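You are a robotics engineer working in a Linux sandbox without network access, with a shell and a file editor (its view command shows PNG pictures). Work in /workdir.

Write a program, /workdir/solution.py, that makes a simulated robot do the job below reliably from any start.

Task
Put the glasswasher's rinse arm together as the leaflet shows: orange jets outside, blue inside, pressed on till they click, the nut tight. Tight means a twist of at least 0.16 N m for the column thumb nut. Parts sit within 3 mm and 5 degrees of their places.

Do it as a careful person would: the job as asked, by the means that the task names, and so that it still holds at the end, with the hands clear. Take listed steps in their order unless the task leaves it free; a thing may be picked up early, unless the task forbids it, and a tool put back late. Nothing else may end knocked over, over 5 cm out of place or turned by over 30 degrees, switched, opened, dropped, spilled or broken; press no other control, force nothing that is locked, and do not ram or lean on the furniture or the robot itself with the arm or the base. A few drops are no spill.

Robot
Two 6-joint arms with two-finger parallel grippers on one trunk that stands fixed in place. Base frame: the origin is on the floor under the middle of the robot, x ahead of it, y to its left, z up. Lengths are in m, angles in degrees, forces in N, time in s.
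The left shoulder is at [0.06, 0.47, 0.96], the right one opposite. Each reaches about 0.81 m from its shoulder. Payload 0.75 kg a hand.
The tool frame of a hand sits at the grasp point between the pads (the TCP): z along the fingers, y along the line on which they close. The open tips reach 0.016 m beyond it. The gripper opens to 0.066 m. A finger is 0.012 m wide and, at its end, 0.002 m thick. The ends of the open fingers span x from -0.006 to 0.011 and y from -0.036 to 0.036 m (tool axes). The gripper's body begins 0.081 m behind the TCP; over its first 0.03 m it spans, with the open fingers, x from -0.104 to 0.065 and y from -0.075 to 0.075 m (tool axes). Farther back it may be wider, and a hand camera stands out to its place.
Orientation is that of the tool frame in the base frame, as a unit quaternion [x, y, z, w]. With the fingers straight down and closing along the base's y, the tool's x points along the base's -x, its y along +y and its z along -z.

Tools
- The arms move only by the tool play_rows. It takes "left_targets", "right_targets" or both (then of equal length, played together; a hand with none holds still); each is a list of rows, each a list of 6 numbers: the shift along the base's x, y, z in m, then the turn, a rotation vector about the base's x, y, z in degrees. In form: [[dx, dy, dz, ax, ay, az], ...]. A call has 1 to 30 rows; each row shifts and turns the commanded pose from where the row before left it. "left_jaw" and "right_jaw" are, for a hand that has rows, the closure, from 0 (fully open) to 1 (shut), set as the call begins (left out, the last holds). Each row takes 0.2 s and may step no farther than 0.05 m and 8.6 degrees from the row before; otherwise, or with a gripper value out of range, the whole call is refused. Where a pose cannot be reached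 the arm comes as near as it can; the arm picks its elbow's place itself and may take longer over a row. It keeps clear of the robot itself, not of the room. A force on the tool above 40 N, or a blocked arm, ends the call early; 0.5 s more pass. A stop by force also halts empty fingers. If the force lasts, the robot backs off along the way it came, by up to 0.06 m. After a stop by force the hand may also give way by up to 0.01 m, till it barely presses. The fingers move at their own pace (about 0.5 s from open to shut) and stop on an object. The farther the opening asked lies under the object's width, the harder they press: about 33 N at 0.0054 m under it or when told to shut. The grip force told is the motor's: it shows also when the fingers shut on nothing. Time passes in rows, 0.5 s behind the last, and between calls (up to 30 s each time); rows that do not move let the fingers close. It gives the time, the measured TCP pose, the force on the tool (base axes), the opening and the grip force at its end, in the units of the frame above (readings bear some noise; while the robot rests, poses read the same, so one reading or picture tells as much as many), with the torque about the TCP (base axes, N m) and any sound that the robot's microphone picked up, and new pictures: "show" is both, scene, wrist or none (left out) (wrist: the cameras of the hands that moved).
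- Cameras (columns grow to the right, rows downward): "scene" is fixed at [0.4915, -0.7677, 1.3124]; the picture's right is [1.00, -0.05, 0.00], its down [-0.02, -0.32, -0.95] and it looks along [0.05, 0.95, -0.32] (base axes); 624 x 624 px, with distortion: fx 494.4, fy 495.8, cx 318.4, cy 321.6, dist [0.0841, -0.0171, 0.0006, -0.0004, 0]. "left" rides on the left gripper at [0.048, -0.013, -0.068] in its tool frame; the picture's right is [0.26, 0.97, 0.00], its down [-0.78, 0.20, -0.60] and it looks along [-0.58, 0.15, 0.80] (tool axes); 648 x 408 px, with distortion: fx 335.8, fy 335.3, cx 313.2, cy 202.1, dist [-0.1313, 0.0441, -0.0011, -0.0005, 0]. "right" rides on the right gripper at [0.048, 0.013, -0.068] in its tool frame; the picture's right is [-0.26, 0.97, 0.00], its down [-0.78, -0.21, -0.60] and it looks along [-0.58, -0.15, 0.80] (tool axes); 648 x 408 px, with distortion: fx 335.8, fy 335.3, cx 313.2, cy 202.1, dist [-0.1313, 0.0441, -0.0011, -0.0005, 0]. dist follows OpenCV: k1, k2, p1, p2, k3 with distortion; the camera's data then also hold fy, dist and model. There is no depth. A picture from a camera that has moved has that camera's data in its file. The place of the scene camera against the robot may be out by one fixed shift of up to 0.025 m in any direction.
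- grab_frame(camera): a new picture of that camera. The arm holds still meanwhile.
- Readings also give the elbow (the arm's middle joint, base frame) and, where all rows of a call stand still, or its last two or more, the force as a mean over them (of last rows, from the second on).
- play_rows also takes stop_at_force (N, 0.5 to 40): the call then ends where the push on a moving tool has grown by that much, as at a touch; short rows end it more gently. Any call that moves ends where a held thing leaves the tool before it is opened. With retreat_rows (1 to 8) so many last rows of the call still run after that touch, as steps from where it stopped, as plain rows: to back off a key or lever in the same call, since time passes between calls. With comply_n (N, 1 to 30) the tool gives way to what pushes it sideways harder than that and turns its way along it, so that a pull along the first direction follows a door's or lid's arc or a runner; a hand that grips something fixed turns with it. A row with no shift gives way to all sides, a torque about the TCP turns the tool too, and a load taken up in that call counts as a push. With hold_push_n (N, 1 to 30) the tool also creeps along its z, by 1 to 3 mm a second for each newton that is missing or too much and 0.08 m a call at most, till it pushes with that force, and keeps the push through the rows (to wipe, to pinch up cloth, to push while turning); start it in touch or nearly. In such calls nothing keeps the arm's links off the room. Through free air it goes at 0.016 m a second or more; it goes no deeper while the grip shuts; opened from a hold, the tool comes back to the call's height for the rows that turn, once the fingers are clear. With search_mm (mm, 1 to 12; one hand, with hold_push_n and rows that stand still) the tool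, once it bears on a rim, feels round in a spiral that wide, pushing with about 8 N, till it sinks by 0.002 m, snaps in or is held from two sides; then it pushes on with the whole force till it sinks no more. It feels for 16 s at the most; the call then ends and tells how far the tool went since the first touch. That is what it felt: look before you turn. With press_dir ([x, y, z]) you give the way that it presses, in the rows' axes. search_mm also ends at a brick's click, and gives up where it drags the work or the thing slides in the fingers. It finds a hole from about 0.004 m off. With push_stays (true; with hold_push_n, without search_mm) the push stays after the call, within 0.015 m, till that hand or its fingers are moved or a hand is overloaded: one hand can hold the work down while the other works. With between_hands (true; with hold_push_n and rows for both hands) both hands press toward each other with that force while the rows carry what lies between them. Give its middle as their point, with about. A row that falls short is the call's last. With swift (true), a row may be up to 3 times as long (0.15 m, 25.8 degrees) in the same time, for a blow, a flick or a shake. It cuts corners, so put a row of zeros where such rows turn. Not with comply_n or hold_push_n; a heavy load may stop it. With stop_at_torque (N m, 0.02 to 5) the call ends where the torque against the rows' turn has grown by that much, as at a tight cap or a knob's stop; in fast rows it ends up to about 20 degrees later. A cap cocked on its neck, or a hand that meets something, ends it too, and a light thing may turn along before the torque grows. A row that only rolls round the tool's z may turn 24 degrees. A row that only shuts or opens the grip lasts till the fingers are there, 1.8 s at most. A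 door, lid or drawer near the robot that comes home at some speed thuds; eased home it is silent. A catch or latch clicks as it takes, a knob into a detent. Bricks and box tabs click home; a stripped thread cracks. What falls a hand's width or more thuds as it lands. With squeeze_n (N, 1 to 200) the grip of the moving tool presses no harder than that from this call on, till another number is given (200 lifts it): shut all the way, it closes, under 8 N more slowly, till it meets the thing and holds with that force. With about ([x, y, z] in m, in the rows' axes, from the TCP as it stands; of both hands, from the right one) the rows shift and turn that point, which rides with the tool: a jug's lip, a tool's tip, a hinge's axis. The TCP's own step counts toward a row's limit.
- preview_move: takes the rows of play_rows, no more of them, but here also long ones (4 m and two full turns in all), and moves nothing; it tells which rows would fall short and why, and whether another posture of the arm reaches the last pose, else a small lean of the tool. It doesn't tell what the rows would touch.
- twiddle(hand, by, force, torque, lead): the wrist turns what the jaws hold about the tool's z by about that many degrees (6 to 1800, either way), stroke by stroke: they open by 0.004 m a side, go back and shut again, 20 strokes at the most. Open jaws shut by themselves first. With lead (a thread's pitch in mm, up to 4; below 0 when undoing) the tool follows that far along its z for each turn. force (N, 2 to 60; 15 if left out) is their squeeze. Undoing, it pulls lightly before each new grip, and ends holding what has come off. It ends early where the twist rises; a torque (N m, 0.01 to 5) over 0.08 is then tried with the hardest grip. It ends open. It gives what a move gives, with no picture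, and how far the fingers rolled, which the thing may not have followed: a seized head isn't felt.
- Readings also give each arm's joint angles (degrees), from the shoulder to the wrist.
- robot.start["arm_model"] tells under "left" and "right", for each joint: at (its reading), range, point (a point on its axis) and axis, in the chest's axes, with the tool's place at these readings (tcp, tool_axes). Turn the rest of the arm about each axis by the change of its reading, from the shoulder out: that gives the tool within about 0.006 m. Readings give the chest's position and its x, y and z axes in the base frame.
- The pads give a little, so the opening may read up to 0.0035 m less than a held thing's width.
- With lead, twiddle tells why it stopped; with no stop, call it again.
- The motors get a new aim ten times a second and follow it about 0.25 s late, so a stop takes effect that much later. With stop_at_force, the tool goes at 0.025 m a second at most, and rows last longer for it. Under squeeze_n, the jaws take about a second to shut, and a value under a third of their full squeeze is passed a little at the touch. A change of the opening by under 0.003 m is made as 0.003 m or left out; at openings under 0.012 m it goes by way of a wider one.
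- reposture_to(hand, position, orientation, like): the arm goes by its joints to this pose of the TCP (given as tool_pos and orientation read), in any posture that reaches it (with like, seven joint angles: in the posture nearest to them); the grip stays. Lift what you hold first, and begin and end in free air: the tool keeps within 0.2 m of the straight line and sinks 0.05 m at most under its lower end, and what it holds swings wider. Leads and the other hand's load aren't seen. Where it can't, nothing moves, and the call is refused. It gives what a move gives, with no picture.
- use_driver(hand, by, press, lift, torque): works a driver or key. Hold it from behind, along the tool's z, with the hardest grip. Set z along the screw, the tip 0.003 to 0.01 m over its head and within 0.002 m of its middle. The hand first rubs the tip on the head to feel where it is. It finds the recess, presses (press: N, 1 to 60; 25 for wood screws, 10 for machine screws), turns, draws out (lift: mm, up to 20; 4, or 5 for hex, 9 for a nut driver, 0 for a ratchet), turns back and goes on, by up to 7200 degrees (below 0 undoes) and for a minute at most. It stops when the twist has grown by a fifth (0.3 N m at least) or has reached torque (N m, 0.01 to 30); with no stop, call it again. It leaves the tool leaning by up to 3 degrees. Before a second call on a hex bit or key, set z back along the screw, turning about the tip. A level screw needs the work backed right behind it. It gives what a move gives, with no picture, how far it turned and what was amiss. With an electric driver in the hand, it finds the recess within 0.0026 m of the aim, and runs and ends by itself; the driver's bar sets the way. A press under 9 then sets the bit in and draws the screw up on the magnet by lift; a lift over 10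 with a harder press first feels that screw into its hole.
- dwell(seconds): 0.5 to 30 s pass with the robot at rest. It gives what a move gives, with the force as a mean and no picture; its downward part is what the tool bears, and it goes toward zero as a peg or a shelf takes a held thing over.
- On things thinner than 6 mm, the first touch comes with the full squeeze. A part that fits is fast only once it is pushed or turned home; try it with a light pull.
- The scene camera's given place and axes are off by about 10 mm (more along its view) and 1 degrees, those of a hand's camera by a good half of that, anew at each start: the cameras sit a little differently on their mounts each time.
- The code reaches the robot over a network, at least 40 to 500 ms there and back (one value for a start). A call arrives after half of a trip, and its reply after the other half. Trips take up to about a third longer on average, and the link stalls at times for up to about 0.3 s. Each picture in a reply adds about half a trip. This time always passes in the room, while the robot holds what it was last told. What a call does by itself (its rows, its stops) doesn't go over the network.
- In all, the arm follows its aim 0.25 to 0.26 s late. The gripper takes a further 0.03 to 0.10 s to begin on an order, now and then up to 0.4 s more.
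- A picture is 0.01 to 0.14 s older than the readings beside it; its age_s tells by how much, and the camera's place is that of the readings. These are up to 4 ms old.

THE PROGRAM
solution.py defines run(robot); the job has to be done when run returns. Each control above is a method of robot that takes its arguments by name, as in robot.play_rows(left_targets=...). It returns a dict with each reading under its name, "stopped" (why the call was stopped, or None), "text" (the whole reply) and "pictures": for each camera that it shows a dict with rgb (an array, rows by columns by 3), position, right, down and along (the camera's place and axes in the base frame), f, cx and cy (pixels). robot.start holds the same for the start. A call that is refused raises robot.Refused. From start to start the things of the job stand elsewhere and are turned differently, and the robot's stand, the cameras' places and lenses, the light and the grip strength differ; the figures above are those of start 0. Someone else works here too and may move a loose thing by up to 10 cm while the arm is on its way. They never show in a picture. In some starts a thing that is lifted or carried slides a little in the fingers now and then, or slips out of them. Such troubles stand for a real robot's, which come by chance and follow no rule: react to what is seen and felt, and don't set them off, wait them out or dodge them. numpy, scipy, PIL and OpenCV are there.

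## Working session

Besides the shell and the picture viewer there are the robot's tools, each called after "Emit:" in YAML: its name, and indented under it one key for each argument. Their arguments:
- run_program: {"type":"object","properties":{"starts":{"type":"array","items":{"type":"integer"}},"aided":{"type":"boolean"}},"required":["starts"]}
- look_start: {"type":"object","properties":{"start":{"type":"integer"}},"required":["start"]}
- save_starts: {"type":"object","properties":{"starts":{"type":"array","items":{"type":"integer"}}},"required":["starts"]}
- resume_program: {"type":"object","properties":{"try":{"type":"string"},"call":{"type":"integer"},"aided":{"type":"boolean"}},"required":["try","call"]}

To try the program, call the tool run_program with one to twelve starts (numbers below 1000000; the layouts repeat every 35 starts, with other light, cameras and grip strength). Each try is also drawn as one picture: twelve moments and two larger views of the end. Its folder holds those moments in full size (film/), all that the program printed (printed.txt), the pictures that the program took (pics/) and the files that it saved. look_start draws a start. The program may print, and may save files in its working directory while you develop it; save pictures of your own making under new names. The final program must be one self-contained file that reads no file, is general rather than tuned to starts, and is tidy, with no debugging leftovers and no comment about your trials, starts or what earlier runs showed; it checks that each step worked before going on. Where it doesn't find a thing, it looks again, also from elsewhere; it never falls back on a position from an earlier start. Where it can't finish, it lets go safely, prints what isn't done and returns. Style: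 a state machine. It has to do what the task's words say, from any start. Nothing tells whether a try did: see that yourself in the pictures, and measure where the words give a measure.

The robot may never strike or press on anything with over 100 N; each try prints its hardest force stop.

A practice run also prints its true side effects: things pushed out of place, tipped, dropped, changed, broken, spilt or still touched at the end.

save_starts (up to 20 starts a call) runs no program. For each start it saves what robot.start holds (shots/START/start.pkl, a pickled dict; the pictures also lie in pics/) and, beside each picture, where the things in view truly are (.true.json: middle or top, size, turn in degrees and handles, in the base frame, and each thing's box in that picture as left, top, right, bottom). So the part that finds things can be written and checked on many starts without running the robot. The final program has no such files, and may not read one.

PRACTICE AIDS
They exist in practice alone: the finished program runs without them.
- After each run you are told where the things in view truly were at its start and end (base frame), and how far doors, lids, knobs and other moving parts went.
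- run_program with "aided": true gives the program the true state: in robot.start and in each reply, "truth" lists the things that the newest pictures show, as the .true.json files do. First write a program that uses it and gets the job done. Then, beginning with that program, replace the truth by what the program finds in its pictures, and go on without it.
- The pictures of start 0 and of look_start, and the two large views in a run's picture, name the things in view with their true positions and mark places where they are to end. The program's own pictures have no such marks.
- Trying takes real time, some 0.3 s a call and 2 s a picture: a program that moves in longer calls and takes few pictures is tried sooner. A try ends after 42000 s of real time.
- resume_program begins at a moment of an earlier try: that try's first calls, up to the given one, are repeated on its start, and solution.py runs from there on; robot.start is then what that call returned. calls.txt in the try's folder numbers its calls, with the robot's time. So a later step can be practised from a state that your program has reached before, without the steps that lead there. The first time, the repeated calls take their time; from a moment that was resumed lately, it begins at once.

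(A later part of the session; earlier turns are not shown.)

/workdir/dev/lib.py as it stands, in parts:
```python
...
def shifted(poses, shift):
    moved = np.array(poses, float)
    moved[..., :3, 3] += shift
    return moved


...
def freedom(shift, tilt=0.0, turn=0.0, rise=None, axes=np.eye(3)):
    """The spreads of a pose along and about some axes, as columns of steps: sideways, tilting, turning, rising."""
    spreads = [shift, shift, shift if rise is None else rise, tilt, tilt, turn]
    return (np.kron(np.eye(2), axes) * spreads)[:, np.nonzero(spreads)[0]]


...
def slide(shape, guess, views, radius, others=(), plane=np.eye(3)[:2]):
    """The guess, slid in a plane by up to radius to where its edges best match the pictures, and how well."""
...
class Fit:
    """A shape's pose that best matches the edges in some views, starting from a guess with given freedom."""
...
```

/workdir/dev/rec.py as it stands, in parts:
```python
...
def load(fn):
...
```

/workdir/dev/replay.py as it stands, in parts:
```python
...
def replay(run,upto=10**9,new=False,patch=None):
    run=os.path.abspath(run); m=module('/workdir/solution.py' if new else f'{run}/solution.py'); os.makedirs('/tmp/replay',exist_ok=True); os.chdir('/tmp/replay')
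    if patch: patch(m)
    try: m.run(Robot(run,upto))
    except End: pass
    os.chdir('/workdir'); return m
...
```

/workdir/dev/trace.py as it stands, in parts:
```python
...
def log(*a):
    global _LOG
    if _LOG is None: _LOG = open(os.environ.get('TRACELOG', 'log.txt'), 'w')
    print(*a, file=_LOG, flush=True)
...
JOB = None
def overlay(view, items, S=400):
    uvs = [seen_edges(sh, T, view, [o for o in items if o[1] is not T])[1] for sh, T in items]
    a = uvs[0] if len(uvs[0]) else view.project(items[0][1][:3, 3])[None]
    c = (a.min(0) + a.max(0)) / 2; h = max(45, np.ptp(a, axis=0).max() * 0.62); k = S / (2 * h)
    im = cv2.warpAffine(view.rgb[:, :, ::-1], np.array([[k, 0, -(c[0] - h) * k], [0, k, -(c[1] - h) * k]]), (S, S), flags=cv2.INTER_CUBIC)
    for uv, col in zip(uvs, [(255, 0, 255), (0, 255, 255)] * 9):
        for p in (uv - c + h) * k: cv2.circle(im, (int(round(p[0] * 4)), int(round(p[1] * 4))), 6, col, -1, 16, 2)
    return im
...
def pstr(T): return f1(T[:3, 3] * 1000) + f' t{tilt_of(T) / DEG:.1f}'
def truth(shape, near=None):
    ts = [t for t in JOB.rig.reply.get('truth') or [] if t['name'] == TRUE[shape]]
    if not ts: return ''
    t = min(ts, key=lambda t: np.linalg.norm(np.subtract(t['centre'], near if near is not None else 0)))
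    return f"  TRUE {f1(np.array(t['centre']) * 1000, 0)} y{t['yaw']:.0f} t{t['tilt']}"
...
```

```bash
cd /workdir && grep -E "press |PAIR|== (set_jet|press_home)|lowered|inplace .*jet|SETB" runs/023_start21/log.txt | cut -c1-260 | head -90
```

```text
     lowered [1.0 -1.1 1.3] of [52.7 44.7 36.7 28.7 20.7 12.7 4.7 -1.0]
     lowered [-0.0 -0.7 1.3] of [41.2 33.2 25.2 17.2 9.2 -1.0]
== set_jet blue jet t=185 cpu=44
     lowered [0.2 -0.4 -2.1] of [5.8 1.8 -2.2 -6.2]
  94 200s l press     r3 [347.1 141.2 988.2] F[-1 5 19] w14.7   
  95 202s l press     r3 [347.2 141.1 987.9] F[2 -5 24] w14.5   
  96 203s l press     r3 [347.2 141.1 987.8] F[2 -2 30] w14.5   
  97 204s l press     r3 [347.4 140.7 987.3] F[5 -10 37] w14.7   
  98 206s l press     r2 [346.7 140.8 988.2] F[-0 1 7] w14.5   
  99 207s l press     r2 [346.8 140.8 988.5] F[-2 5 2] w14.5   
     inplace blue jet True d [-0.1 -0.1 0.6] s0.81 n62 c0.99   TRUE [358 148 988] y-136 t0
== set_jet blue jet t=228 cpu=45
     lowered [1.0 -0.6 -2.2] of [5.8 1.8 -2.2 -6.2]
  120 244s l press     r3 [432.4 247.7 987.1] F[1 -1 13] w14.9  snap 
  121 245s l press     r2 [432.6 247.2 987.9] F[-3 3 2] w14.9   
  122 246s l press     r2 [432.7 246.9 988.5] F[1 1 -2] w14.9   
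     inplace blue jet True d [-0.1 0.2 0.9] s0.72 n61 c0.99   TRUE [449 241 988] y166 t0
     inplace blue jet True d [0.0 0.0 -0.0] s0.83 n61 c1.00   TRUE [357 148 988] y-137 t0
== press_home blue jet t=252 cpu=47
     PAIR ['right cost 3.5 hold p-45 at [352 150 989] yaw -90 pitch -45 open 32 q[58 45 44 29 53 139] seat None', 'left cost 0.3 hold p-0 at [443 243 989] yaw -180 pitch -0 open 32 q[-30 17 79 -3 82 147] seat None']
  144 292s l press     r4 [439.6 245.5 1001.4] F[8 -5 17] w14.7   
  144 292s r press     r4 [354.4 138.4 1003.9] F[-7 -11 14] w14.3   
  145 293s l press     r3 [439.3 245.8 1001.5] F[7 -5 20] w14.7   
  145 293s r press     r3 [354.4 138.4 1003.5] F[2 3 25] w14.3   
  146 294s l press     r3 [438.9 246.1 1001.2] F[-4 2 18] w14.7   
  146 294s r press     r3 [354.8 138.1 1003.1] F[6 10 31] w14.3   
  147 296s l press     r3 [438.7 246.1 1001.0] F[1 -2 27] w14.7   
  147 296s r press     r3 [355.3 137.5 1002.1] F[-3 -5 28] w14.3   
  148 297s l press     r3 [438.3 246.2 1001.3] F[0 0 1] w14.7 stopped in row 2 (right hand): the force on the tool passed its limit at 40 N (the readings are from after the stop); the commanded pose is now the measured one  
  148 297s r press     r3 [354.6 137.2 1001.3] F[-7 -11 -0] w14.3 stopped in row 2 (right hand): the force on the tool passed its limit at 40 N (the readings are from after the stop); the commanded pose is now the measured one  
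!! SETBACK the left hand's move ended early (stopped in row 2 (right hand): the force on the tool passed its limit at 40 N (the readings are from after the stop); the commanded pose is now the measured one)
     inplace blue jet True d [0.1 0.4 -0.0] s0.84 n60 c1.00   TRUE [360 147 988] y-136 t0
== press_home blue jet t=311 cpu=48
     PAIR ['right cost 3.6 hold p-45 at [355 148 988] yaw -147 pitch -45 open 32 q[72 48 40 -31 59 -133] seat None', 'left cost 0.4 hold p7 at [442 245 988] yaw -102 pitch 8 open 32 q[-27 15 82 -10 79 74] seat None']
  180 354s l press     r3 [440.1 245.4 994.1] F[5 -3 21] w14.9   
  180 354s r press     r3 [348.1 139.6 992.8] F[9 25 16] w14.7   
  181 355s l press     r3 [439.9 245.5 994.0] F[-1 1 23] w14.7   
  181 355s r press     r3 [348.5 139.4 992.7] F[9 22 19] w14.7   
  182 356s l press     r3 [439.7 245.7 993.9] F[2 0 27] w14.7   
  182 356s r press     r3 [348.9 138.8 992.7] F[0 -11 14] w14.7   
  183 358s l press     r3 [439.8 245.7 993.7] F[7 -4 35] w14.7   
  183 358s r press     r3 [349.1 138.9 992.5] F[3 10 23] w14.7   
  184 359s l press     r3 [439.4 245.5 994.4] F[-8 4 1] w14.7   
  184 359s r press     r3 [348.4 138.7 993.2] F[6 16 2] w14.7   
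  185 360s l press     r2 [439.6 245.6 994.5] F[-5 1 -1] w14.7   
  185 360s r press     r2 [348.2 138.8 992.7] F[5 18 6] w14.7   
!! SETBACK the blue jet has not clicked
     inplace blue jet True d [0.1 -0.0 -0.2] s0.84 n61 c1.00   TRUE [356 150 988] y-141 t0
== press_home blue jet t=380 cpu=49
     PAIR ['right cost 3.6 hold p-45 at [351 152 989] yaw -136 pitch -45 open 32 q[70 43 47 -24 50 -144] seat None', 'left cost 0.4 hold p-7 at [445 242 989] yaw -31 pitch -8 open 32 q[-30 24 68 -3 94 -1] seat None']
  215 416s l press     r3 [448.1 240.3 993.3] F[0 1 16] w14.7   
  215 416s r press     r3 [344.2 142.3 993.3] F[3 2 10] w14.9   
  216 417s l press     r3 [448.0 240.4 993.3] F[5 -2 23] w14.7   
  216 417s r press     r3 [344.5 142.1 992.8] F[2 3 16] w14.9   
  217 419s l press     r3 [447.6 240.6 993.5] F[9 -5 29] w14.7   
  217 419s r press     r3 [344.6 141.8 992.6] F[4 5 20] w14.9   
  218 420s l press     r3 [447.5 240.7 993.2] F[-1 0 29] w14.5   
  218 420s r press     r3 [344.8 141.5 992.3] F[2 4 24] w14.9   
  219 421s l press     r3 [447.2 240.6 993.7] F[-5 3 1] w14.5 stopped in row 3 (right hand): the force on the tool passed its limit at 40 N (the readings are from after the stop); the commanded pose is now the measured one  
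  219 421s r press     r3 [344.3 141.6 992.8] F[-2 -8 -1] w14.9 stopped in row 3 (right hand): the force on the tool passed its limit at 40 N (the readings are from after the stop); the commanded pose is now the measured one  
!! SETBACK the left hand's move ended early (stopped in row 3 (right hand): the force on the tool passed its limit at 40 N (the readings are from after the stop); the commanded pose is now the measured one)
     inplace blue jet True d [0.2 -0.0 0.1] s0.82 n61 c1.00   TRUE [356 148 988] y-142 t0
== press_home blue jet t=440 cpu=50
     PAIR ['right cost 4.4 hold p38 at [352 151 988] yaw 60 pitch 38 open 32 q[66 49 33 -4 60 8] seat None', 'left cost 0.3 hold p-7 at [445 242 988] yaw 45 pitch -8 open 32 q[-26 19 76 -10 86 -72] seat None']
  246 471s l press     r3 [446.6 246.6 996.3] F[-4 1 15] w14.5   
  246 471s r press     r3 [350.1 144.5 997.4] F[10 22 17] w14.5   
  247 473s l press     r3 [446.4 246.8 996.1] F[0 0 22] w14.5   
  247 473s r press     r3 [350.8 143.9 997.4] F[8 19 22] w14.5   
  248 474s l press     r3 [446.3 247.2 996.0] F[4 -1 29] w14.5   
  248 474s r press     r3 [351.1 143.8 997.3] F[9 18 26] w14.5   
  249 475s l press     r3 [445.9 247.3 994.6] F[-2 2 28] w14.5   
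  249 475s r press     r3 [351.6 143.4 997.0] F[-3 -5 22] w14.5   
  250 477s l press     r3 [445.5 247.6 993.7] F[1 -1 34] w14.5   
  250 477s r press     r3 [352.1 143.0 996.8] F[5 11 32] w14.5   
  251 478s l press     r3 [445.4 247.5 994.3] F[-8 4 0] w14.5   
  251 478s r press     r3 [351.3 142.7 997.3] F[11 25 7] w14.5   
  252 479s l press     r2 [445.1 247.5 994.4] F[-4 1 0] w14.5   
  252 479s r press     r2 [351.4 142.3 997.4] F[-5 -13 0] w14.5   
!! SETBACK the blue jet has not clicked
     inplace blue jet True d [0.0 0.1 -0.1] s0.85 n62 c1.00   TRUE [359 146 988] y-142 t0
== press_home blue jet t=497 cpu=51
     PAIR ['right cost 3.7 hold p38 at [354 148 989] yaw 63 pitch 38 open 32 q[65 48 35 -1 59 3] seat None', 'left cost 0.2 hold p-7 at [442 244 989] yaw 108 pitch -8 open 32 q[-27 12 86 -8 75 -136] seat None']
  281 533s l press     r3 [439.1 250.9 994.7] F[6 -4 19] w14.9   
  281 533s r press     r3 [353.0 142.5 996.6] F[10 20 18] w14.5   
  282 534s l press     r3 [438.9 250.9 994.3] F[1 0 19] w14.9   
  282 534s r press     r3 [353.0 142.3 996.6] F[4 9 20] w14.5   
  283 536s l press     r3 [438.6 250.9 994.1] F[2 -0 24] w14.9   
  283 536s r press     r3 [353.3 142.0 996.6] F[-1 -2 18] w14.5   
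  284 537s l press     r3 [438.1 251.4 993.9] F[-5 2 24] w14.9   
  284 537s r press     r3 [353.9 141.5 996.7] F[-6 -12 21] w14.5   
```

```bash
cd /workdir && cat > /tmp/snd.py <<'E'
import pickle,glob,collections,re
C=collections.Counter(); ex={}
for f in sorted(glob.glob('runs/*/log.pkl')):
    with open(f,'rb') as h:
        n=0
        while True:
            try: e=pickle.load(h)
            except Exception: break
            r=e[2] if len(e)>2 else None
            if isinstance(r,dict) and r.get('heard'):
                C[str(r['heard'])]+=1; ex.setdefault(str(r['heard']),(f,n,[l for l in r['text'].split('\n') if 'heard' in l]))
            n+=1
for k,v in C.items(): print(k,v,ex[k])
E
python /tmp/snd.py; for s in 1 20 32 19 8; do echo "=== $s"; grep -n -E "SETBACK" runs/023_start$s/log.txt | cut -c1-150; done
```

```text
snap 74 ('runs/012_start3/log.pkl', 71, ['heard: snap'])
thud, thud, thud 1 ('runs/021_start32/log.pkl', 270, ['heard: thud, thud, thud'])
snap, snap 1 ('runs/023_start1/log.pkl', 239, ['heard: snap, snap'])
pop 1 ('runs/023_start6/log.pkl', 214, ['heard: pop'])
=== 1
697:!! SETBACK the thumb nut is not where it was
=== 20
85:!! SETBACK the white ring is not where it was
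180:!! SETBACK the rinse arm caught on the stud
530:!! SETBACK the red collar caught on the stud
659:!! SETBACK the thumb nut is not where it was
=== 32
483:!! SETBACK the thumb nut is not where it was
=== 19
279:!! SETBACK the orange jet does not line up with its seat
319:!! SETBACK the orange jet does not line up with its seat
385:!! SETBACK the orange jet does not line up with its seat
=== 8
481:!! SETBACK the thumb nut is not where it was
```

```bash
cd /workdir && for s in 1 32 8 20; do echo "=== $s"; grep -B22 -A8 "thumb nut is not where" runs/023_start$s/log.txt | cut -c1-170 | grep -v set_jaws | tail -22; done
```

```text
=== 1
  402 694s l roll      r2 [401.2 98.2 1003.3] F[9 -11 6] w25.5 q6 -40 tau -0.089   
  403 695s l roll      r2 [401.0 97.8 1003.3] F[2 -3 -0] w25.5 q6 -20 tau -0.071   
  404 696s l roll      r2 [400.5 97.5 1003.0] F[3 -5 1] w25.4 q6 -0 tau -0.038   
  405 697s l roll      r2 [400.4 97.4 1002.9] F[7 -10 5] w25.4 q6 20 tau -0.108   
  406 698s l roll      r2 [399.7 97.4 1002.8] F[0 -1 -0] w25.4 q6 40 tau -0.076   
  407 699s l roll      r2 [399.5 97.4 1002.7] F[15 -16 12] w25.4 q6 60 tau -0.062   
  408 700s l roll      r2 [399.3 97.6 1002.5] F[-4 5 0] w25.4 q6 80 tau -0.053   
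  409 702s l roll      r2 [399.1 97.8 1002.4] F[8 -11 8] w25.4 q6 100 tau 0.002   
  410 702s l roll      r2 [398.8 98.2 1002.7] F[-2 2 -0] w25.4 q6 120 tau -0.065   
  411 704s l roll      r2 [398.9 98.5 1002.6] F[4 -5 4] w25.4 q6 140 tau -0.007   
  412 704s l roll      r2 [398.9 99.0 1002.2] F[-7 7 0] w25.4 q6 160 tau -0.059   
  413 706s l screw_nut r2 [397.9 100.4 1003.0] F[-3 5 -8] w25.4   
  415 711s l roll      r17 [399.8 99.1 1008.7] F[15 -18 5] w43.5 q6 -160 tau 0.010   
!! SETBACK the thumb nut is not where it was
== recover thumb nut t=711 cpu=65
  416 712s l draw_off  r2 [399.9 99.0 1009.0] F[15 -16 4] w55.4   
  417 713s l draw_off  r1 [399.9 99.8 1025.9] F[-13 15 -8] w55.4   
  418 714s l take_command r0 [400.3 99.2 1027.3] F[-14 15 -8] w55.4   
== choose thumb nut t=714 cpu=65
== verify thumb nut t=714 cpu=65
  419 716s l travel    r10 [413.7 114.9 1090.4] F[-3 2 0] w66.0   
     assembly True [398.9 100.4 912.1] t0.2 [399.2 100.3 912.1] y152.2 s0.83 n552   TRUE [398 94 960] y-132 t0   TRUE [398 94 973] y-29 t0
=== 32
== screw_nut thumb nut t=535 cpu=57
  255 542s l roll      r17 [404.7 85.0 1020.1] F[5 -4 3] w43.2 q6 -160 tau -0.020   
  256 543s l settle    r2 [405.1 85.3 1010.0] F[16 -18 5] w43.2   
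  257 544s l settle    r2 [403.7 86.3 1012.3] F[13 -15 3] w43.2   
  258 546s l settle    r2 [402.5 84.8 1012.4] F[7 -8 -1] w43.2   
  259 547s l settle    r2 [403.2 84.0 1014.2] F[16 -18 5] w43.2   
     settled [-0.5 -1.6 -0.7]
  261 550s l regrip_nut r2 [404.0 85.0 1014.3] F[-2 1 -1] w28.9   
  262 552s l roll      r6 [402.3 85.8 1014.0] F[12 -13 10] w28.9 q6 -50 tau -0.056   
  263 555s l roll      r6 [404.1 87.3 1013.6] F[1 -2 1] w28.9 q6 60 tau -0.076   
  264 557s l roll      r6 [402.1 84.4 1013.6] F[7 -8 3] w28.9 q6 160 tau -0.057   
  265 558s l screw_nut r2 [401.8 84.7 1014.9] F[11 -14 3] w28.6   
  267 564s l roll      r17 [403.5 84.8 1017.3] F[12 -15 5] w42.8 q6 -159 tau 0.053   
!! SETBACK the thumb nut is not where it was
== recover thumb nut t=564 cpu=57
  268 566s l draw_off  r2 [403.5 84.9 1015.4] F[6 -8 4] w54.7   
  269 568s l draw_off  r1 [404.0 85.3 1032.7] F[-12 14 -7] w54.7   
  270 569s l take_command r0 [404.0 85.3 1032.8] F[-4 6 -1] w54.7   
== choose thumb nut t=569 cpu=57
== verify thumb nut t=569 cpu=57
  271 572s l travel    r10 [405.9 104.8 1087.9] F[13 -13 6] w65.6   
     assembly True [401.2 84.0 912.0] t0.2 [401.0 84.2 912.0] y116.4 s0.78 n383   TRUE [397 85 960] y-151 t0   TRUE [398 84 973] y-63 t0
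=== 8
  259 510s l release   r5 [384.8 70.8 1053.9] F[1 -1 -6] w41.8   
== verify red collar t=510 cpu=55
     assembly True [389.4 69.4 912.7] t0.1 [389.5 69.5 912.7] y47.7 s0.76 n284   TRUE [390 63 960] y-37 t0   TRUE [390 62 973] y-134 t0
     inplace red collar True d [-0.3 -0.0 0.2] s0.78 n54 c0.56   TRUE [390 62 991] y105 t0
== choose red collar t=510 cpu=56
== look_closely thumb nut t=510 cpu=56
  260 514s l park      r15 [296.4 468.5 1160.0] F[6 -0 3] w41.8   
  261 517s r travel    r12 [421.5 -214.0 994.5] F[-12 -7 -3] w65.6   
     find thumb nut True [410.2 -214.2 921.2] t0.0 h0 s0.80 c0.93   TRUE [405 -221 919] y93 t0
== pick thumb nut t=517 cpu=57
     PICK right cost 32.8 hold p-30 at [410 -214 921] yaw -15 pitch -30 open 46 q[26 34 71 18 101 44] seat None
  262 521s r travel    r4 [433.4 -222.1 976.4] F[-16 -8 -4] w45.6   
     near [413.5 -223.6 924.2] t0.0 d [3.3 -9.4 3.0 0.0 0.0 -0.0] s0.05 n74   TRUE [458 -172 919] y79 t0
!! SETBACK the thumb nut is not where it was
== recover thumb nut t=521 cpu=58
  263 523s r draw_off  r2 [433.5 -222.0 976.5] F[-14 -6 -3] w57.5   
  264 524s r draw_off  r3 [433.8 -222.4 1016.1] F[-14 -6 -6] w57.5   
  265 525s r take_command r0 [433.6 -221.8 1018.1] F[-16 -6 -6] w57.5   
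== choose thumb nut t=525 cpu=58
== look_closely thumb nut t=525 cpu=58
  266 528s r travel    r11 [415.3 -223.4 994.4] F[13 6 2] w65.6   
     find thumb nut False [410.3 -230.3 927.1] t74.9 h-89 s0.44 c0.03   TRUE [458 -172 919] y79 t0
=== 20
  366 664s l roll      r6 [397.3 73.7 1011.8] F[10 -12 8] w28.3 q6 160 tau -0.018   
  367 665s l screw_nut r2 [397.3 73.6 1011.9] F[-7 8 -5] w28.3   
  369 670s l roll      r17 [396.2 73.5 1009.5] F[9 -11 3] w43.3 q6 -160 tau -0.031   
  370 671s l settle    r2 [397.7 72.4 1008.2] F[16 -21 6] w43.3   
  371 672s l settle    r2 [397.3 73.2 1010.1] F[12 -16 1] w43.3   
  372 673s l settle    r2 [396.0 74.1 1012.1] F[15 -20 5] w43.3   
     settled [-0.5 0.4 0.2]
  374 676s l regrip_nut r2 [395.9 75.7 1012.1] F[-6 8 -2] w29.1   
  375 678s l roll      r6 [396.5 74.8 1012.4] F[-6 7 -4] w29.1 q6 -50 tau -0.079   
  376 680s l roll      r6 [391.1 71.4 1011.6] F[11 -17 7] w29.1 q6 60 tau -0.082   
  377 681s l roll      r6 [390.3 73.3 1011.4] F[4 -8 5] w29.1 q6 160 tau -0.051   
  378 682s l screw_nut r2 [390.3 73.3 1011.4] F[-3 2 -3] w29.1   
  380 688s l roll      r17 [393.4 75.2 1013.2] F[7 -9 0] w42.9 q6 -160 tau 0.048   
!! SETBACK the thumb nut is not where it was
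== recover thumb nut t=688 cpu=62
  381 689s l draw_off  r2 [393.3 75.4 1013.5] F[-3 3 -6] w54.9   
  382 690s l draw_off  r1 [392.3 76.4 1029.6] F[-13 16 -7] w54.9   
  383 690s l take_command r0 [392.3 76.0 1028.1] F[-13 16 -8] w54.9   
== choose thumb nut t=690 cpu=62
== verify thumb nut t=690 cpu=62
  384 694s l travel    r12 [418.7 106.2 1082.6] F[21 -15 8] w65.9   
     assembly True [391.7 72.2 911.5] t0.5 [391.3 71.5 911.5] y133.2 s0.48 n602 s0.79 n558 s0.79 n558   TRUE [394 75 960] y-99 t0   TRUE [394 75 973] y-47 t0
```

```bash
cd /workdir && grep -n "== set_nut" runs/023_start1/log.txt; awk '/== set_nut/{f=1} f' runs/023_start1/log.txt | cut -c1-150 | awk '{ if ($4=="roll" && $5!="r17") printf "%s:%s(%s,%s) ", $(NF-2), $NF, $8, $(NF-4); else print }' | grep -v -E "l settle" | head -120
```

```text
558:== set_nut thumb nut t=553 cpu=62
== set_nut thumb nut t=553 cpu=62
  300 556s l travel    r13 [392.3 119.9 1041.7] F[1 -1 -8] w28.2   
     held [0.3 0.0 8.7] p-1.1 ay-0.0 taken [0.2 -0.0 8.9] p-0.2 s0.79 n46 [392.4 119.4 1033.0] t0.4   TRUE [391 114 1033] y-31 t1
     assembly True [400.9 97.1 912.6] t0.2 [400.8 96.9 912.6] y153.2 s0.74 n263   TRUE [399 92 960] y-132 t0   TRUE [399 91 973] y-28 t0
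  301 558s l glide     r3 [400.9 98.7 1037.7] F[-14 16 -10] w28.2   
  302 559s l glide     r2 [400.8 97.0 1030.8] F[4 -4 5] w28.2   
     settled [0.0 -0.2 1.0]
  303 560s l glide     r2 [401.1 95.9 1024.5] F[16 -17 8] w28.2   
  304 561s l glide     r2 [400.9 96.0 1024.5] F[14 -15 10] w28.2   
     lowered [0.2 -1.3 3.9] of [2.0 -2.0 -5.0]
  305 562s l set_nut   r1 [400.8 96.3 1039.6] F[-14 15 -9] w28.2   
  306 563s l travel    r3 [394.1 120.7 1043.3] F[15 -17 7] w28.2   
     held [0.4 -0.0 8.6] p-1.1 ay-0.0 taken [0.2 -0.0 8.9] p-0.2 s0.81 n46 [394.2 120.2 1034.7] t0.6   TRUE [393 115 1035] y-31 t1
     assembly True [400.9 97.0 912.4] t0.2 [400.9 96.7 912.4] y153.2 s0.75 n266   TRUE [399 92 960] y-132 t0   TRUE [399 91 973] y-28 t0
  307 565s l glide     r3 [399.3 97.8 1038.9] F[-13 15 -9] w28.2   
  308 566s l glide     r2 [400.5 96.1 1031.1] F[3 -4 5] w28.2   
     settled [-0.0 0.2 -0.6]
  311 569s l glide     r2 [401.9 96.8 1024.5] F[15 -19 8] w28.2   
  312 570s l glide     r2 [401.8 96.9 1024.4] F[14 -14 11] w28.2   
     lowered [1.1 -0.2 4.1] of [2.0 -2.0 -5.0]
  313 571s l set_nut   r1 [400.9 97.2 1039.3] F[-14 15 -8] w28.2   
  314 572s l travel    r3 [393.3 118.9 1043.9] F[15 -18 6] w28.2   
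     held [0.3 -0.0 8.6] p-1.7 ay-0.1 taken [0.2 -0.0 8.9] p-0.2 s0.78 n47 [393.4 118.4 1035.3] t0.8   TRUE [392 113 1036] y-31 t0
     assembly True [400.9 97.1 912.5] t0.2 [400.9 96.9 912.5] y153.2 s0.76 n280   TRUE [399 92 960] y-132 t0   TRUE [399 91 973] y-28 t0
  315 574s l glide     r3 [401.4 98.3 1038.3] F[-13 16 -10] w28.2   
  316 575s l glide     r2 [401.9 97.2 1032.2] F[3 -2 6] w28.2   
     settled [0.2 -0.4 0.6]
  318 577s l glide     r2 [402.2 96.5 1026.0] F[9 -10 6] w28.2   
  319 578s l glide     r2 [401.9 96.3 1024.4] F[13 -16 12] w28.2   
     lowered [0.2 -0.9 4.0] of [2.0 -2.0 -5.0]
  320 578s l set_nut   r1 [402.2 96.4 1037.5] F[-13 15 -9] w28.2   
  321 580s l travel    r3 [393.6 119.0 1041.3] F[16 -17 7] w28.2   
     held [0.4 -0.0 8.5] p-1.8 ay-0.1 taken [0.2 -0.0 8.9] p-0.2 s0.78 n47 [393.8 118.5 1032.9] t1.1   TRUE [393 113 1033] y-31 t0
     assembly True [400.6 97.1 912.4] t0.2 [400.5 96.9 912.4] y153.2 s0.77 n276   TRUE [399 92 960] y-132 t0   TRUE [399 91 973] y-28 t0
  322 581s l glide     r2 [398.5 97.0 1037.9] F[-13 16 -9] w28.2   
  323 582s l glide     r2 [399.9 97.1 1028.4] F[3 -4 6] w28.2   
     settled [0.8 -0.4 -5.9]
  328 587s l glide     r1 [400.6 97.6 1019.9] F[14 -14 5] w28.1   
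  329 588s l glide     r1 [400.6 97.6 1019.9] F[14 -16 10] w28.1   
  330 589s l glide     r1 [400.6 97.6 1019.9] F[14 -13 11] w28.1   
     lowered [1.3 0.3 -0.3] of [2.0 -2.0 -5.0]
159:-0.032(1019.3],w28.1)   332 593s l relax     r2 [400.4 97.5 1019.3] F[-13 14 -12] w28.1   
  333 594s l glide     r2 [400.4 97.4 1019.3] F[-16 18 -16] w28.1   
  334 595s l relax     r2 [400.5 97.4 1019.3] F[-1 2 -3] w28.1   
== screw_nut thumb nut t=595 cpu=64
  335 597s l set_jaws  r3 [400.7 97.1 1019.3] F[2 -3 1] w43.1   
  336 601s l roll      r17 [401.5 97.7 1019.4] F[-1 2 -2] w43.1 q6 -160 tau 0.009   
     settled [-0.2 -0.3 -1.0]
  341 607s l set_jaws  r3 [400.5 96.8 1013.0] F[4 -4 1] w27.7   
  342 608s l regrip_nut r2 [400.5 97.2 1011.5] F[6 -6 4] w27.2   
-50:-0.079(1009.6],w26.7) 60:-0.064(1009.4],w26.7) 160:-0.082(1009.1],w26.7)   346 615s l screw_nut r2 [400.6 97.7 1009.2] F[-8 9 -9] w26.7   
  347 616s l set_jaws  r3 [400.8 97.1 1011.3] F[-2 2 -8] w42.7   
  348 620s l roll      r17 [400.9 97.4 1011.9] F[1 -2 -3] w42.7 q6 -160 tau 0.013   
     settled [0.3 0.1 -1.9]
  351 624s l set_jaws  r3 [400.6 97.2 1013.3] F[-1 1 -3] w29.1   
  352 626s l regrip_nut r2 [400.6 97.3 1013.3] F[3 -3 -0] w29.1   
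-50:-0.032(1012.8],w29.1) 60:-0.058(1012.4],w29.1) 160:-0.060(1012.5],w28.4)   356 632s l screw_nut r2 [399.1 98.2 1012.6] F[0 -1 -1] w28.4   
  357 634s l set_jaws  r3 [399.1 98.1 1013.0] F[0 -0 -4] w43.5   
  358 638s l roll      r17 [400.4 97.0 1014.8] F[2 -2 -3] w43.5 q6 -160 tau -0.016   
     settled [0.3 -0.5 1.6]
  359 640s l set_jaws  r3 [400.5 97.2 1015.2] F[1 -1 -1] w29.1   
  360 641s l regrip_nut r2 [400.5 97.4 1015.0] F[-5 5 0] w29.1   
-50:-0.051(1014.6],w29.1) 60:-0.054(1014.5],w29.1) 160:0.017(1014.2],w29.0)   364 648s l screw_nut r2 [400.3 97.8 1014.3] F[-3 4 -3] w29.0   
  365 650s l set_jaws  r3 [399.8 98.3 1014.8] F[-5 4 -7] w43.0   
  366 654s l roll      r17 [399.7 98.4 1016.2] F[5 -5 1] w43.0 q6 -160 tau 0.008   
     settled [-0.0 0.3 1.5]
  371 659s l set_jaws  r3 [400.4 98.0 1013.1] F[-2 3 3] w28.7   
  372 660s l regrip_nut r2 [400.5 97.8 1012.5] F[5 -6 22] w28.7   
-140:-0.081(1006.1],w25.9) -120:-0.052(1005.9],w25.9) -100:-0.026(1005.7],w25.9) -80:-0.101(1005.6],w25.7) -60:-0.059(1005.5],w25.7) -40:-0.087(1005.4],w25.7) -20:-0.060(1005.2],w25.7) -0:-0.051(1005.1],w25.7) 20:-0.091(1004.9],w25.6) 40:-0.059(1004.8],w25.6) 60:-0.112(1004.6],w25.6) 80:-0.057(1004.2],w25.6) 100:-0.059(1004.1],w25.6) 120:-0.040(1004.0],w25.5) 140:-0.092(1003.8],w25.5) 160:-0.050(1003.7],w25.5)   389 677s l screw_nut r2 [400.3 97.6 1003.9] F[-14 16 -8] w25.5   
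  390 679s l set_jaws  r3 [400.4 96.5 1005.6] F[-1 0 -3] w43.5   
  391 683s l roll      r17 [400.0 96.6 1005.3] F[-3 2 -3] w43.5 q6 -160 tau 0.031   
     settled [0.7 0.2 -1.5]
  395 687s l set_jaws  r3 [400.1 97.7 1008.5] F[9 -9 0] w27.5   
  396 688s l regrip_nut r2 [399.9 99.0 1003.5] F[5 -6 6] w25.6   
-140:-0.107(1003.5],w25.6) -120:-0.081(1003.8],w25.6) -100:-0.106(1003.7],w25.6) -80:-0.062(1003.5],w25.6) -60:-0.060(1003.3],w25.6) -40:-0.089(1003.3],w25.5) -20:-0.071(1003.3],w25.5) -0:-0.038(1003.0],w25.4) 20:-0.108(1002.9],w25.4) 40:-0.076(1002.8],w25.4) 60:-0.062(1002.7],w25.4) 80:-0.053(1002.5],w25.4) 100:0.002(1002.4],w25.4) 120:-0.065(1002.7],w25.4) 140:-0.007(1002.6],w25.4) 160:-0.059(1002.2],w25.4)   413 706s l screw_nut r2 [397.9 100.4 1003.0] F[-3 5 -8] w25.4   
  414 707s l set_jaws  r3 [399.7 99.4 1006.7] F[-1 -0 -7] w43.5   
  415 711s l roll      r17 [399.8 99.1 1008.7] F[15 -18 5] w43.5 q6 -160 tau 0.010   
!! SETBACK the thumb nut is not where it was
== recover thumb nut t=711 cpu=65
  416 712s l draw_off  r2 [399.9 99.0 1009.0] F[15 -16 4] w55.4   
  417 713s l draw_off  r1 [399.9 99.8 1025.9] F[-13 15 -8] w55.4   
  418 714s l take_command r0 [400.3 99.2 1027.3] F[-14 15 -8] w55.4   
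== choose thumb nut t=714 cpu=65
== verify thumb nut t=714 cpu=65
  419 716s l travel    r10 [413.7 114.9 1090.4] F[-3 2 0] w66.0   
     assembly True [398.9 100.4 912.1] t0.2 [399.2 100.3 912.1] y152.2 s0.83 n552   TRUE [398 94 960] y-132 t0   TRUE [398 94 973] y-29 t0
     inplace thumb nut True d [0.1 0.6 -0.3] s0.82 n69 c0.99   TRUE [398 94 1005] y-130 t0
== reach_nut thumb nut t=716 cpu=65
  420 719s l travel    r7 [399.3 99.7 1047.3] F[-10 12 -6] w50.0   
     assembly True [399.3 99.8 912.5] t0.1 [399.4 99.8 912.5] y152.2 s0.78 n320   TRUE [398 94 960] y-132 t0   TRUE [398 94 973] y-29 t0
  421 721s l glide     r5 [399.7 100.3 1008.0] F[16 -18 6] w50.0   
== screw_nut thumb nut t=721 cpu=65
  422 722s l set_jaws  r3 [399.4 100.2 1008.2] F[9 -11 1] w43.0   
     settled [0.6 -0.3 -1.6]
  426 727s l set_jaws  r3 [399.3 99.3 1008.8] F[13 -15 3] w28.7   
  427 728s l regrip_nut r2 [399.3 99.3 1008.6] F[8 -10 12] w28.7   
-140:-0.023(1008.7],w28.7) -120:-0.055(1008.6],w28.7) -100:-0.002(1008.1],w28.7) -80:-0.044(1008.0],w28.7) -60:-0.055(1007.8],w28.7) -40:-0.048(1008.2],w28.7) -20:-0.011(1008.1],w28.7) -0:-0.028(1007.8],w28.7) 20:-0.022(1007.7],w28.7) 40:-0.060(1007.6],w28.7) 59:-0.065(1007.6],w28.7) 79:-0.122(1007.5],w28.7) 99:-0.097(1006.3],w27.5) 118:-0.365(1003.5],w26.0)   442 743s l screw_nut r1 [400.5 101.0 1003.5] F[9 -10 8] w26.0   
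  443 744s l screw_nut r2 [400.2 101.0 1003.7] F[6 -6 -2] w26.0   
  444 746s l set_jaws  r3 [399.4 101.0 1005.3] F[6 -6 -3] w50.0   
  445 747s l release   r5 [398.9 100.9 1045.7] F[-15 15 -9] w50.0   
== verify thumb nut t=747 cpu=66
     assembly True [398.9 100.5 912.2] t0.2 [399.1 100.6 912.2] y152.0 s0.74 n373   TRUE [397 95 960] y-132 t0   TRUE [398 95 973] y-29 t0
     inplace thumb nut True d [-0.2 -0.2 -0.1] s0.75 n73 c0.99   TRUE [397 95 1004] y-28 t0
== choose thumb nut t=747 cpu=66
== inspect thumb nut t=747 cpu=66
  446 750s l travel    r7 [389.8 127.6 1138.4] F[10 -15 10] w66.0   
     assembly True [399.1 101.2 912.3] t0.2 [398.9 101.0 912.3] y152.1 s0.78 n707   TRUE [397 95 960] y-132 t0   TRUE [398 95 973] y-29 t0
     inplace blue jet True d [0.0 -0.0 0.1] s0.84 n62 c0.96   TRUE [454 63 988] y74 t0
     inplace blue jet True d [0.1 0.0 -0.1] s0.91 n61 c0.94   TRUE [341 126 988] y-129 t0
     inplace orange jet True d [0.1 0.0 0.2] s0.87 n61 c0.48   TRUE [288 155 988] y117 t0
     inplace orange jet True d [0.1 -0.1 0.5] s0.79 n64 c0.71   TRUE [507 34 988] y-91 t0
     inplace thumb nut True d [0.1 -0.4 -0.2] s0.78 n72 c1.00   TRUE [397 95 1004] y-28 t0
== finish thumb nut t=750 cpu=66
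  447 756s l park      r24 [297.9 470.1 1160.9] F[9 -1 7] w66.0   
END [] t=756 cpu=66 rss=256
```

```bash
cd /workdir && cat dev/mont.py | head -30; ls runs/023_start1/pics | tail -30 | tr '\n' ' '; ls runs/023_start32/pics | grep png | tail -22 | tr '\n' ' '; grep -n "NUT" src/50_shapes.py
```

```text
import cv2,sys,numpy as np,os,glob
def mont(files,out,cols=3,scale=1.0):
    ims=[]
    for f in files:
        im=cv2.imread(f) if isinstance(f,str) else f
        if im.shape[:2]!=(408,648) and isinstance(f,str):
            k=408/im.shape[0]; t=cv2.resize(im,None,fx=k,fy=k,interpolation=cv2.INTER_AREA); im=np.zeros((408,648,3),np.uint8); im[:t.shape[0],:min(648,t.shape[1])]=t[:408,:648]
        if scale!=1: im=cv2.resize(im,None,fx=scale,fy=scale,interpolation=cv2.INTER_AREA if scale<1 else cv2.INTER_CUBIC)
        if isinstance(f,str): cv2.putText(im,os.path.basename(f)[:-4],(5,18),0,0.6,(0,255,255),2)
        ims.append(im)
    while len(ims)%cols: ims.append(np.zeros_like(ims[0]))
    cv2.imwrite(out,np.vstack([np.hstack(ims[i:i+cols]) for i in range(0,len(ims),cols)]))
if __name__=='__main__':
    d=sys.argv[1]; cols=int(sys.argv[2]); sc=float(sys.argv[3]); fs=[]
    for a in sys.argv[4:]:
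        fs+=sorted(glob.glob(f'{d}/pics/{int(a):03d}_[lr]*.png')) if a.isdigit() else sorted(glob.glob(f'{d}/{a}'))
    mont(fs,'/workdir/dev/m.png',cols,sc)
342_left.json 342_left.png 349_left.json 349_left.png 357_left.json 357_left.png 364_left.json 364_left.png 380_left.json 380_left.png 392_left.json 392_left.png 403_left.json 403_left.png 411_left.json 411_left.png 437_left.json 437_left.png 462_left.json 462_left.png 466_left.json 466_left.png 467_left.json 467_left.png 470_left.json 470_left.png 493_left.json 493_left.png 494_left.json 494_left.png 253_left.png 258_left.png 259_left.png 260_left.png 271_left.png 273_left.png 280_left.png 296_left.png 308_left.png 313_left.png 314_left.png 317_left.png 330_left.png 342_left.png 368_left.png 394_left.png 416_left.png 417_left.png 418_left.png 419_left.png 420_left.png 422_left.png 134:NUT = Shape(Turned([(4.3, -7.5), (10, -7.5), (10, -3.4, SOFT), (14.8, -3.4), (14.8, 7.5), (4.3, 7.5)]))
```

```bash
cd /workdir && for s in 1 6 20 32 19 8 30 31 14; do echo "== $s"; awk '/== screw_nut/{f=1} f' runs/023_start$s/log.txt | awk '$4=="set_jaws" && $NF+0==0 {w=$NF} $4=="regrip_nut"{printf "| grip %s %s Fz%s ", $8,$12,$11} $4=="roll" && $5!="r17"{l=sprintf("%s %s q%s %s", $8,$12,$14,$16)} $4=="screw_nut"{if(l!="")printf "-> %s\n", l; l=""}' | tr -d ']' | tr '\n' ' '; echo; done; cat dev/replay.py
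```

```text
== 1
| grip 1011.5 w27.2 Fz4 -> 1009.1 w26.7 q160 -0.082 | grip 1013.3 w29.1 Fz-0 -> 1012.5 w28.4 q160 -0.060 | grip 1015.0 w29.1 Fz0 -> 1014.2 w29.0 q160 0.017 | grip 1012.5 w28.7 Fz22 -> 1003.7 w25.5 q160 -0.050 | grip 1003.5 w25.6 Fz6 -> 1002.2 w25.4 q160 -0.059 | grip 1008.6 w28.7 Fz12 -> 1003.5 w26.0 q118 -0.365 
== 6
| grip 1013.9 w28.8 Fz2 -> 1013.0 w29.1 q160 -0.096 | grip 1015.5 w29.1 Fz2 -> 1012.5 w28.6 q160 -0.066 | grip 1013.6 w29.1 Fz7 -> 1011.9 w29.1 q159 -0.072 | grip 1012.5 w28.6 Fz20 -> 1008.9 w28.3 q160 -0.060 | grip 1010.7 w28.6 Fz11 -> 1008.9 w28.6 q159 -0.083 | grip 1008.6 w28.8 Fz16 -> 1007.2 w28.3 q112 -0.259 -> 1007.2 w28.3 q119 -0.334 
== 20
| grip 1014.3 w29.1 Fz14 -> 1013.2 w29.1 q160 -0.059 | grip 1012.7 w28.5 Fz12 -> 1011.8 w28.3 q160 -0.018 | grip 1012.1 w29.1 Fz-2 -> 1011.4 w29.1 q160 -0.051 | grip 1009.4 w28.5 Fz14 -> 1006.5 w26.8 q160 -0.069 | grip 1011.8 w28.9 Fz17 -> 1010.3 w28.9 q160 -0.088 | grip 1010.2 w28.9 Fz10 -> 1000.9 w25.6 q86 -0.306 -> 1000.9 w25.6 q93 -0.376 
== 32
| grip 1014.3 w28.9 Fz-1 -> 1013.6 w28.9 q160 -0.057 | grip 1015.6 w29.2 Fz10 -> 1014.5 w29.2 q159 -0.025 | grip 1012.7 w28.6 Fz12 -> 1008.7 w26.9 q160 -0.055 | grip 1010.6 w28.6 Fz13 -> 1009.4 w28.6 q160 -0.081 | grip 1015.1 w28.6 Fz11 -> 1012.0 w28.2 q159 0.004 | grip 1009.4 w28.6 Fz9 -> 1008.0 w28.2 q98 -0.399 
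== 19
| grip 1009.8 w27.1 Fz1 -> 1008.0 w27.0 q160 -0.075 | grip 1013.0 w28.5 Fz4 -> 1012.0 w28.3 q160 -0.047 | grip 1016.2 w29.3 Fz9 -> 1011.3 w29.0 q160 -0.051 | grip 1006.2 w26.1 Fz10 -> 1004.2 w25.8 q159 -0.042 | grip 1009.2 w28.6 Fz14 -> 1008.0 w28.6 q160 -0.057 | grip 1010.8 w28.5 Fz14 -> 1009.2 w28.1 q105 -0.261 -> 1008.9 w28.1 q112 -0.331 
== 8
| grip 1017.9 w28.9 Fz5 -> 1016.9 w28.9 q159 -0.030 | grip 1014.2 w29.2 Fz12 -> 1009.4 w26.5 q159 -0.044 | grip 1011.5 w27.8 Fz-0 -> 1010.3 w27.8 q160 -0.049 | grip 1014.5 w28.6 Fz18 -> 1013.1 w28.6 q159 -0.038 | grip 1017.5 w28.4 Fz12 -> 1014.9 w28.1 q160 -0.062 | grip 1012.1 w28.9 Fz11 -> 1003.7 w25.9 q112 -0.294 -> 1003.6 w25.9 q119 -0.367 
== 30
| grip 1014.5 w29.0 Fz-0 -> 1012.8 w29.0 q160 -0.035 | grip 1013.3 w28.8 Fz8 -> 1011.9 w28.4 q160 -0.067 | grip 1012.6 w29.0 Fz7 -> 1011.1 w29.0 q160 -0.043 | grip 1010.8 w28.6 Fz19 -> 1007.9 w28.2 q159 -0.060 | grip 1010.4 w28.6 Fz7 -> 1008.8 w28.6 q159 -0.029 | grip 1009.6 w28.6 Fz18 -> 1007.6 w28.2 q106 -0.254 -> 1007.3 w28.2 q113 -0.351 
== 31
| grip 1016.9 w29.3 Fz10 -> 1013.3 w28.9 q159 -0.070 | grip 1014.7 w28.9 Fz3 -> 1010.5 w26.9 q160 -0.062 | grip 1009.1 w27.3 Fz4 -> 1006.5 w26.9 q160 -0.084 | grip 1011.7 w28.5 Fz7 -> 1010.0 w28.1 q159 -0.059 | grip 1010.9 w28.5 Fz14 -> 1008.4 w28.1 q159 -0.052 | grip 1009.9 w28.9 Fz18 -> 1003.0 w25.7 q118 -0.338 
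== 14
| grip 1012.2 w27.9 Fz3 -> 1010.6 w27.6 q160 -0.049 | grip 1012.2 w28.8 Fz6 -> 1011.2 w28.5 q160 -0.050 | grip 1013.2 w29.1 Fz9 -> 1012.2 w29.1 q160 -0.050 | grip 1010.2 w28.5 Fz14 -> 1007.1 w26.4 q160 -0.053 | grip 1016.2 w28.8 Fz12 -> 1014.0 w28.8 q160 -0.050 | grip 1008.3 w28.5 Fz18 -> 1002.2 w25.7 q105 -0.322 
"""replay.py RUN [new] : feeds a run's recorded replies to its own (or the present) code; log -> /tmp/replay/log.txt"""
import glob,sys,os,pickle,cv2,importlib.util
def replies(run):
    f=open(f'{run}/log.pkl','rb'); pics={c:iter(sorted(glob.glob(f'{run}/pics/*_{c}.png'),key=lambda p:int(os.path.basename(p).split('_')[0]))) for c in ('left','right','scene')}
    while 1:
        try: e=pickle.load(f)
        except EOFError: return
        for c,p in (e[2].get('pictures') or {}).items(): p['file']=next(pics[c]); p['rgb']=cv2.imread(p['file'])[:,:,::-1].copy()
        yield e
class End(BaseException): pass
class Robot:
    replaying=True
    class Refused(Exception): pass
    def __init__(s,run,upto=10**9): s.it=replies(run); s.start=next(s.it)[2]; s.n=0; s.upto=upto
    def __getattr__(s,name):
        def f(**kw):
            e=next(s.it,None); s.n+=1
            if e is None or s.n>s.upto: raise End
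            if 'refused' in e[2]: s.n-=1; raise s.Refused(e[2]['refused'])
            return e[2]
        return f
def module(path):
    spec=importlib.util.spec_from_file_location('sol',path); m=importlib.util.module_from_spec(spec); sys.modules['sol']=m; spec.loader.exec_module(m); return m
def replay(run,upto=10**9,new=False,patch=None):
    run=os.path.abspath(run); m=module('/workdir/solution.py' if new else f'{run}/solution.py'); os.makedirs('/tmp/replay',exist_ok=True); os.chdir('/tmp/replay')
    if patch: patch(m)
    try: m.run(Robot(run,upto))
    except End: pass
    os.chdir('/workdir'); return m
if __name__=='__main__': replay(sys.argv[1],new='new' in sys.argv)
```

```bash
cd /workdir/dev && cat > tnut.py <<'E'
import sys,os,cv2,numpy as np
sys.path.insert(0,'/workdir/dev')
from replay import *
ims=[]
for run,n in (('023_start32',267),('023_start20',380),('023_start1',415)):
    os.chdir('/workdir')
    m=replay(f'runs/{run}',n)
    f=m.LASTFIT[0]; part=m.JOB.part
    print(run,f.score,f.count,m.pstr(f.pose),m.pstr(part.pose),m.truth(m.NUT))
    v=f.views[0]
    ims+=[m.overlay(v,[(m.NUT,part.pose)]),m.overlay(v,[(m.NUT,f.pose)])]
    g=max([m.slide(m.NUT,m.shifted(part.pose,m.UP*z*m.MM),[v],6*m.MM) for z in (-2,0,2)],key=lambda g:g[1])[0]
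    f2=m.Fit(m.NUT,g,m.freedom(1.5*m.MM,rise=0.7*m.MM),[v],reaches=(5,3,3)); print('  slid',f2.score,f2.count,m.pstr(f2.pose))
    ims.append(m.overlay(v,[(m.NUT,f2.pose)]))
cv2.imwrite('/workdir/dev/m.png',np.vstack([np.hstack(ims[i:i+3]) for i in range(0,len(ims),3)]))
E
timeout 560 python tnut.py 2>&1 | grep -v Setback
```

```text
023_start32 0.36636974242428993 73 [403.0 85.6 1009.1] t0.3 [403.7 85.7 1008.8] t0.3   TRUE [397 85 1009] y143 t0
  slid 0.718376687732037 69 [401.5 84.9 1009.1] t0.3
023_start20 0.17773447622905936 73 [395.8 73.6 1005.9] t1.2 [396.4 73.7 1005.8] t1.2   TRUE [394 75 1007] y-6 t0
  slid 0.7132930281003153 67 [391.3 72.6 1005.7] t1.2
023_start1 0.3209891588817874 74 [399.8 98.3 1004.9] t2.1 [400.3 97.6 1004.7] t2.1   TRUE [398 94 1005] y-130 t0
  slid 0.7163407532831073 74 [398.5 100.2 1004.6] t2.1
```

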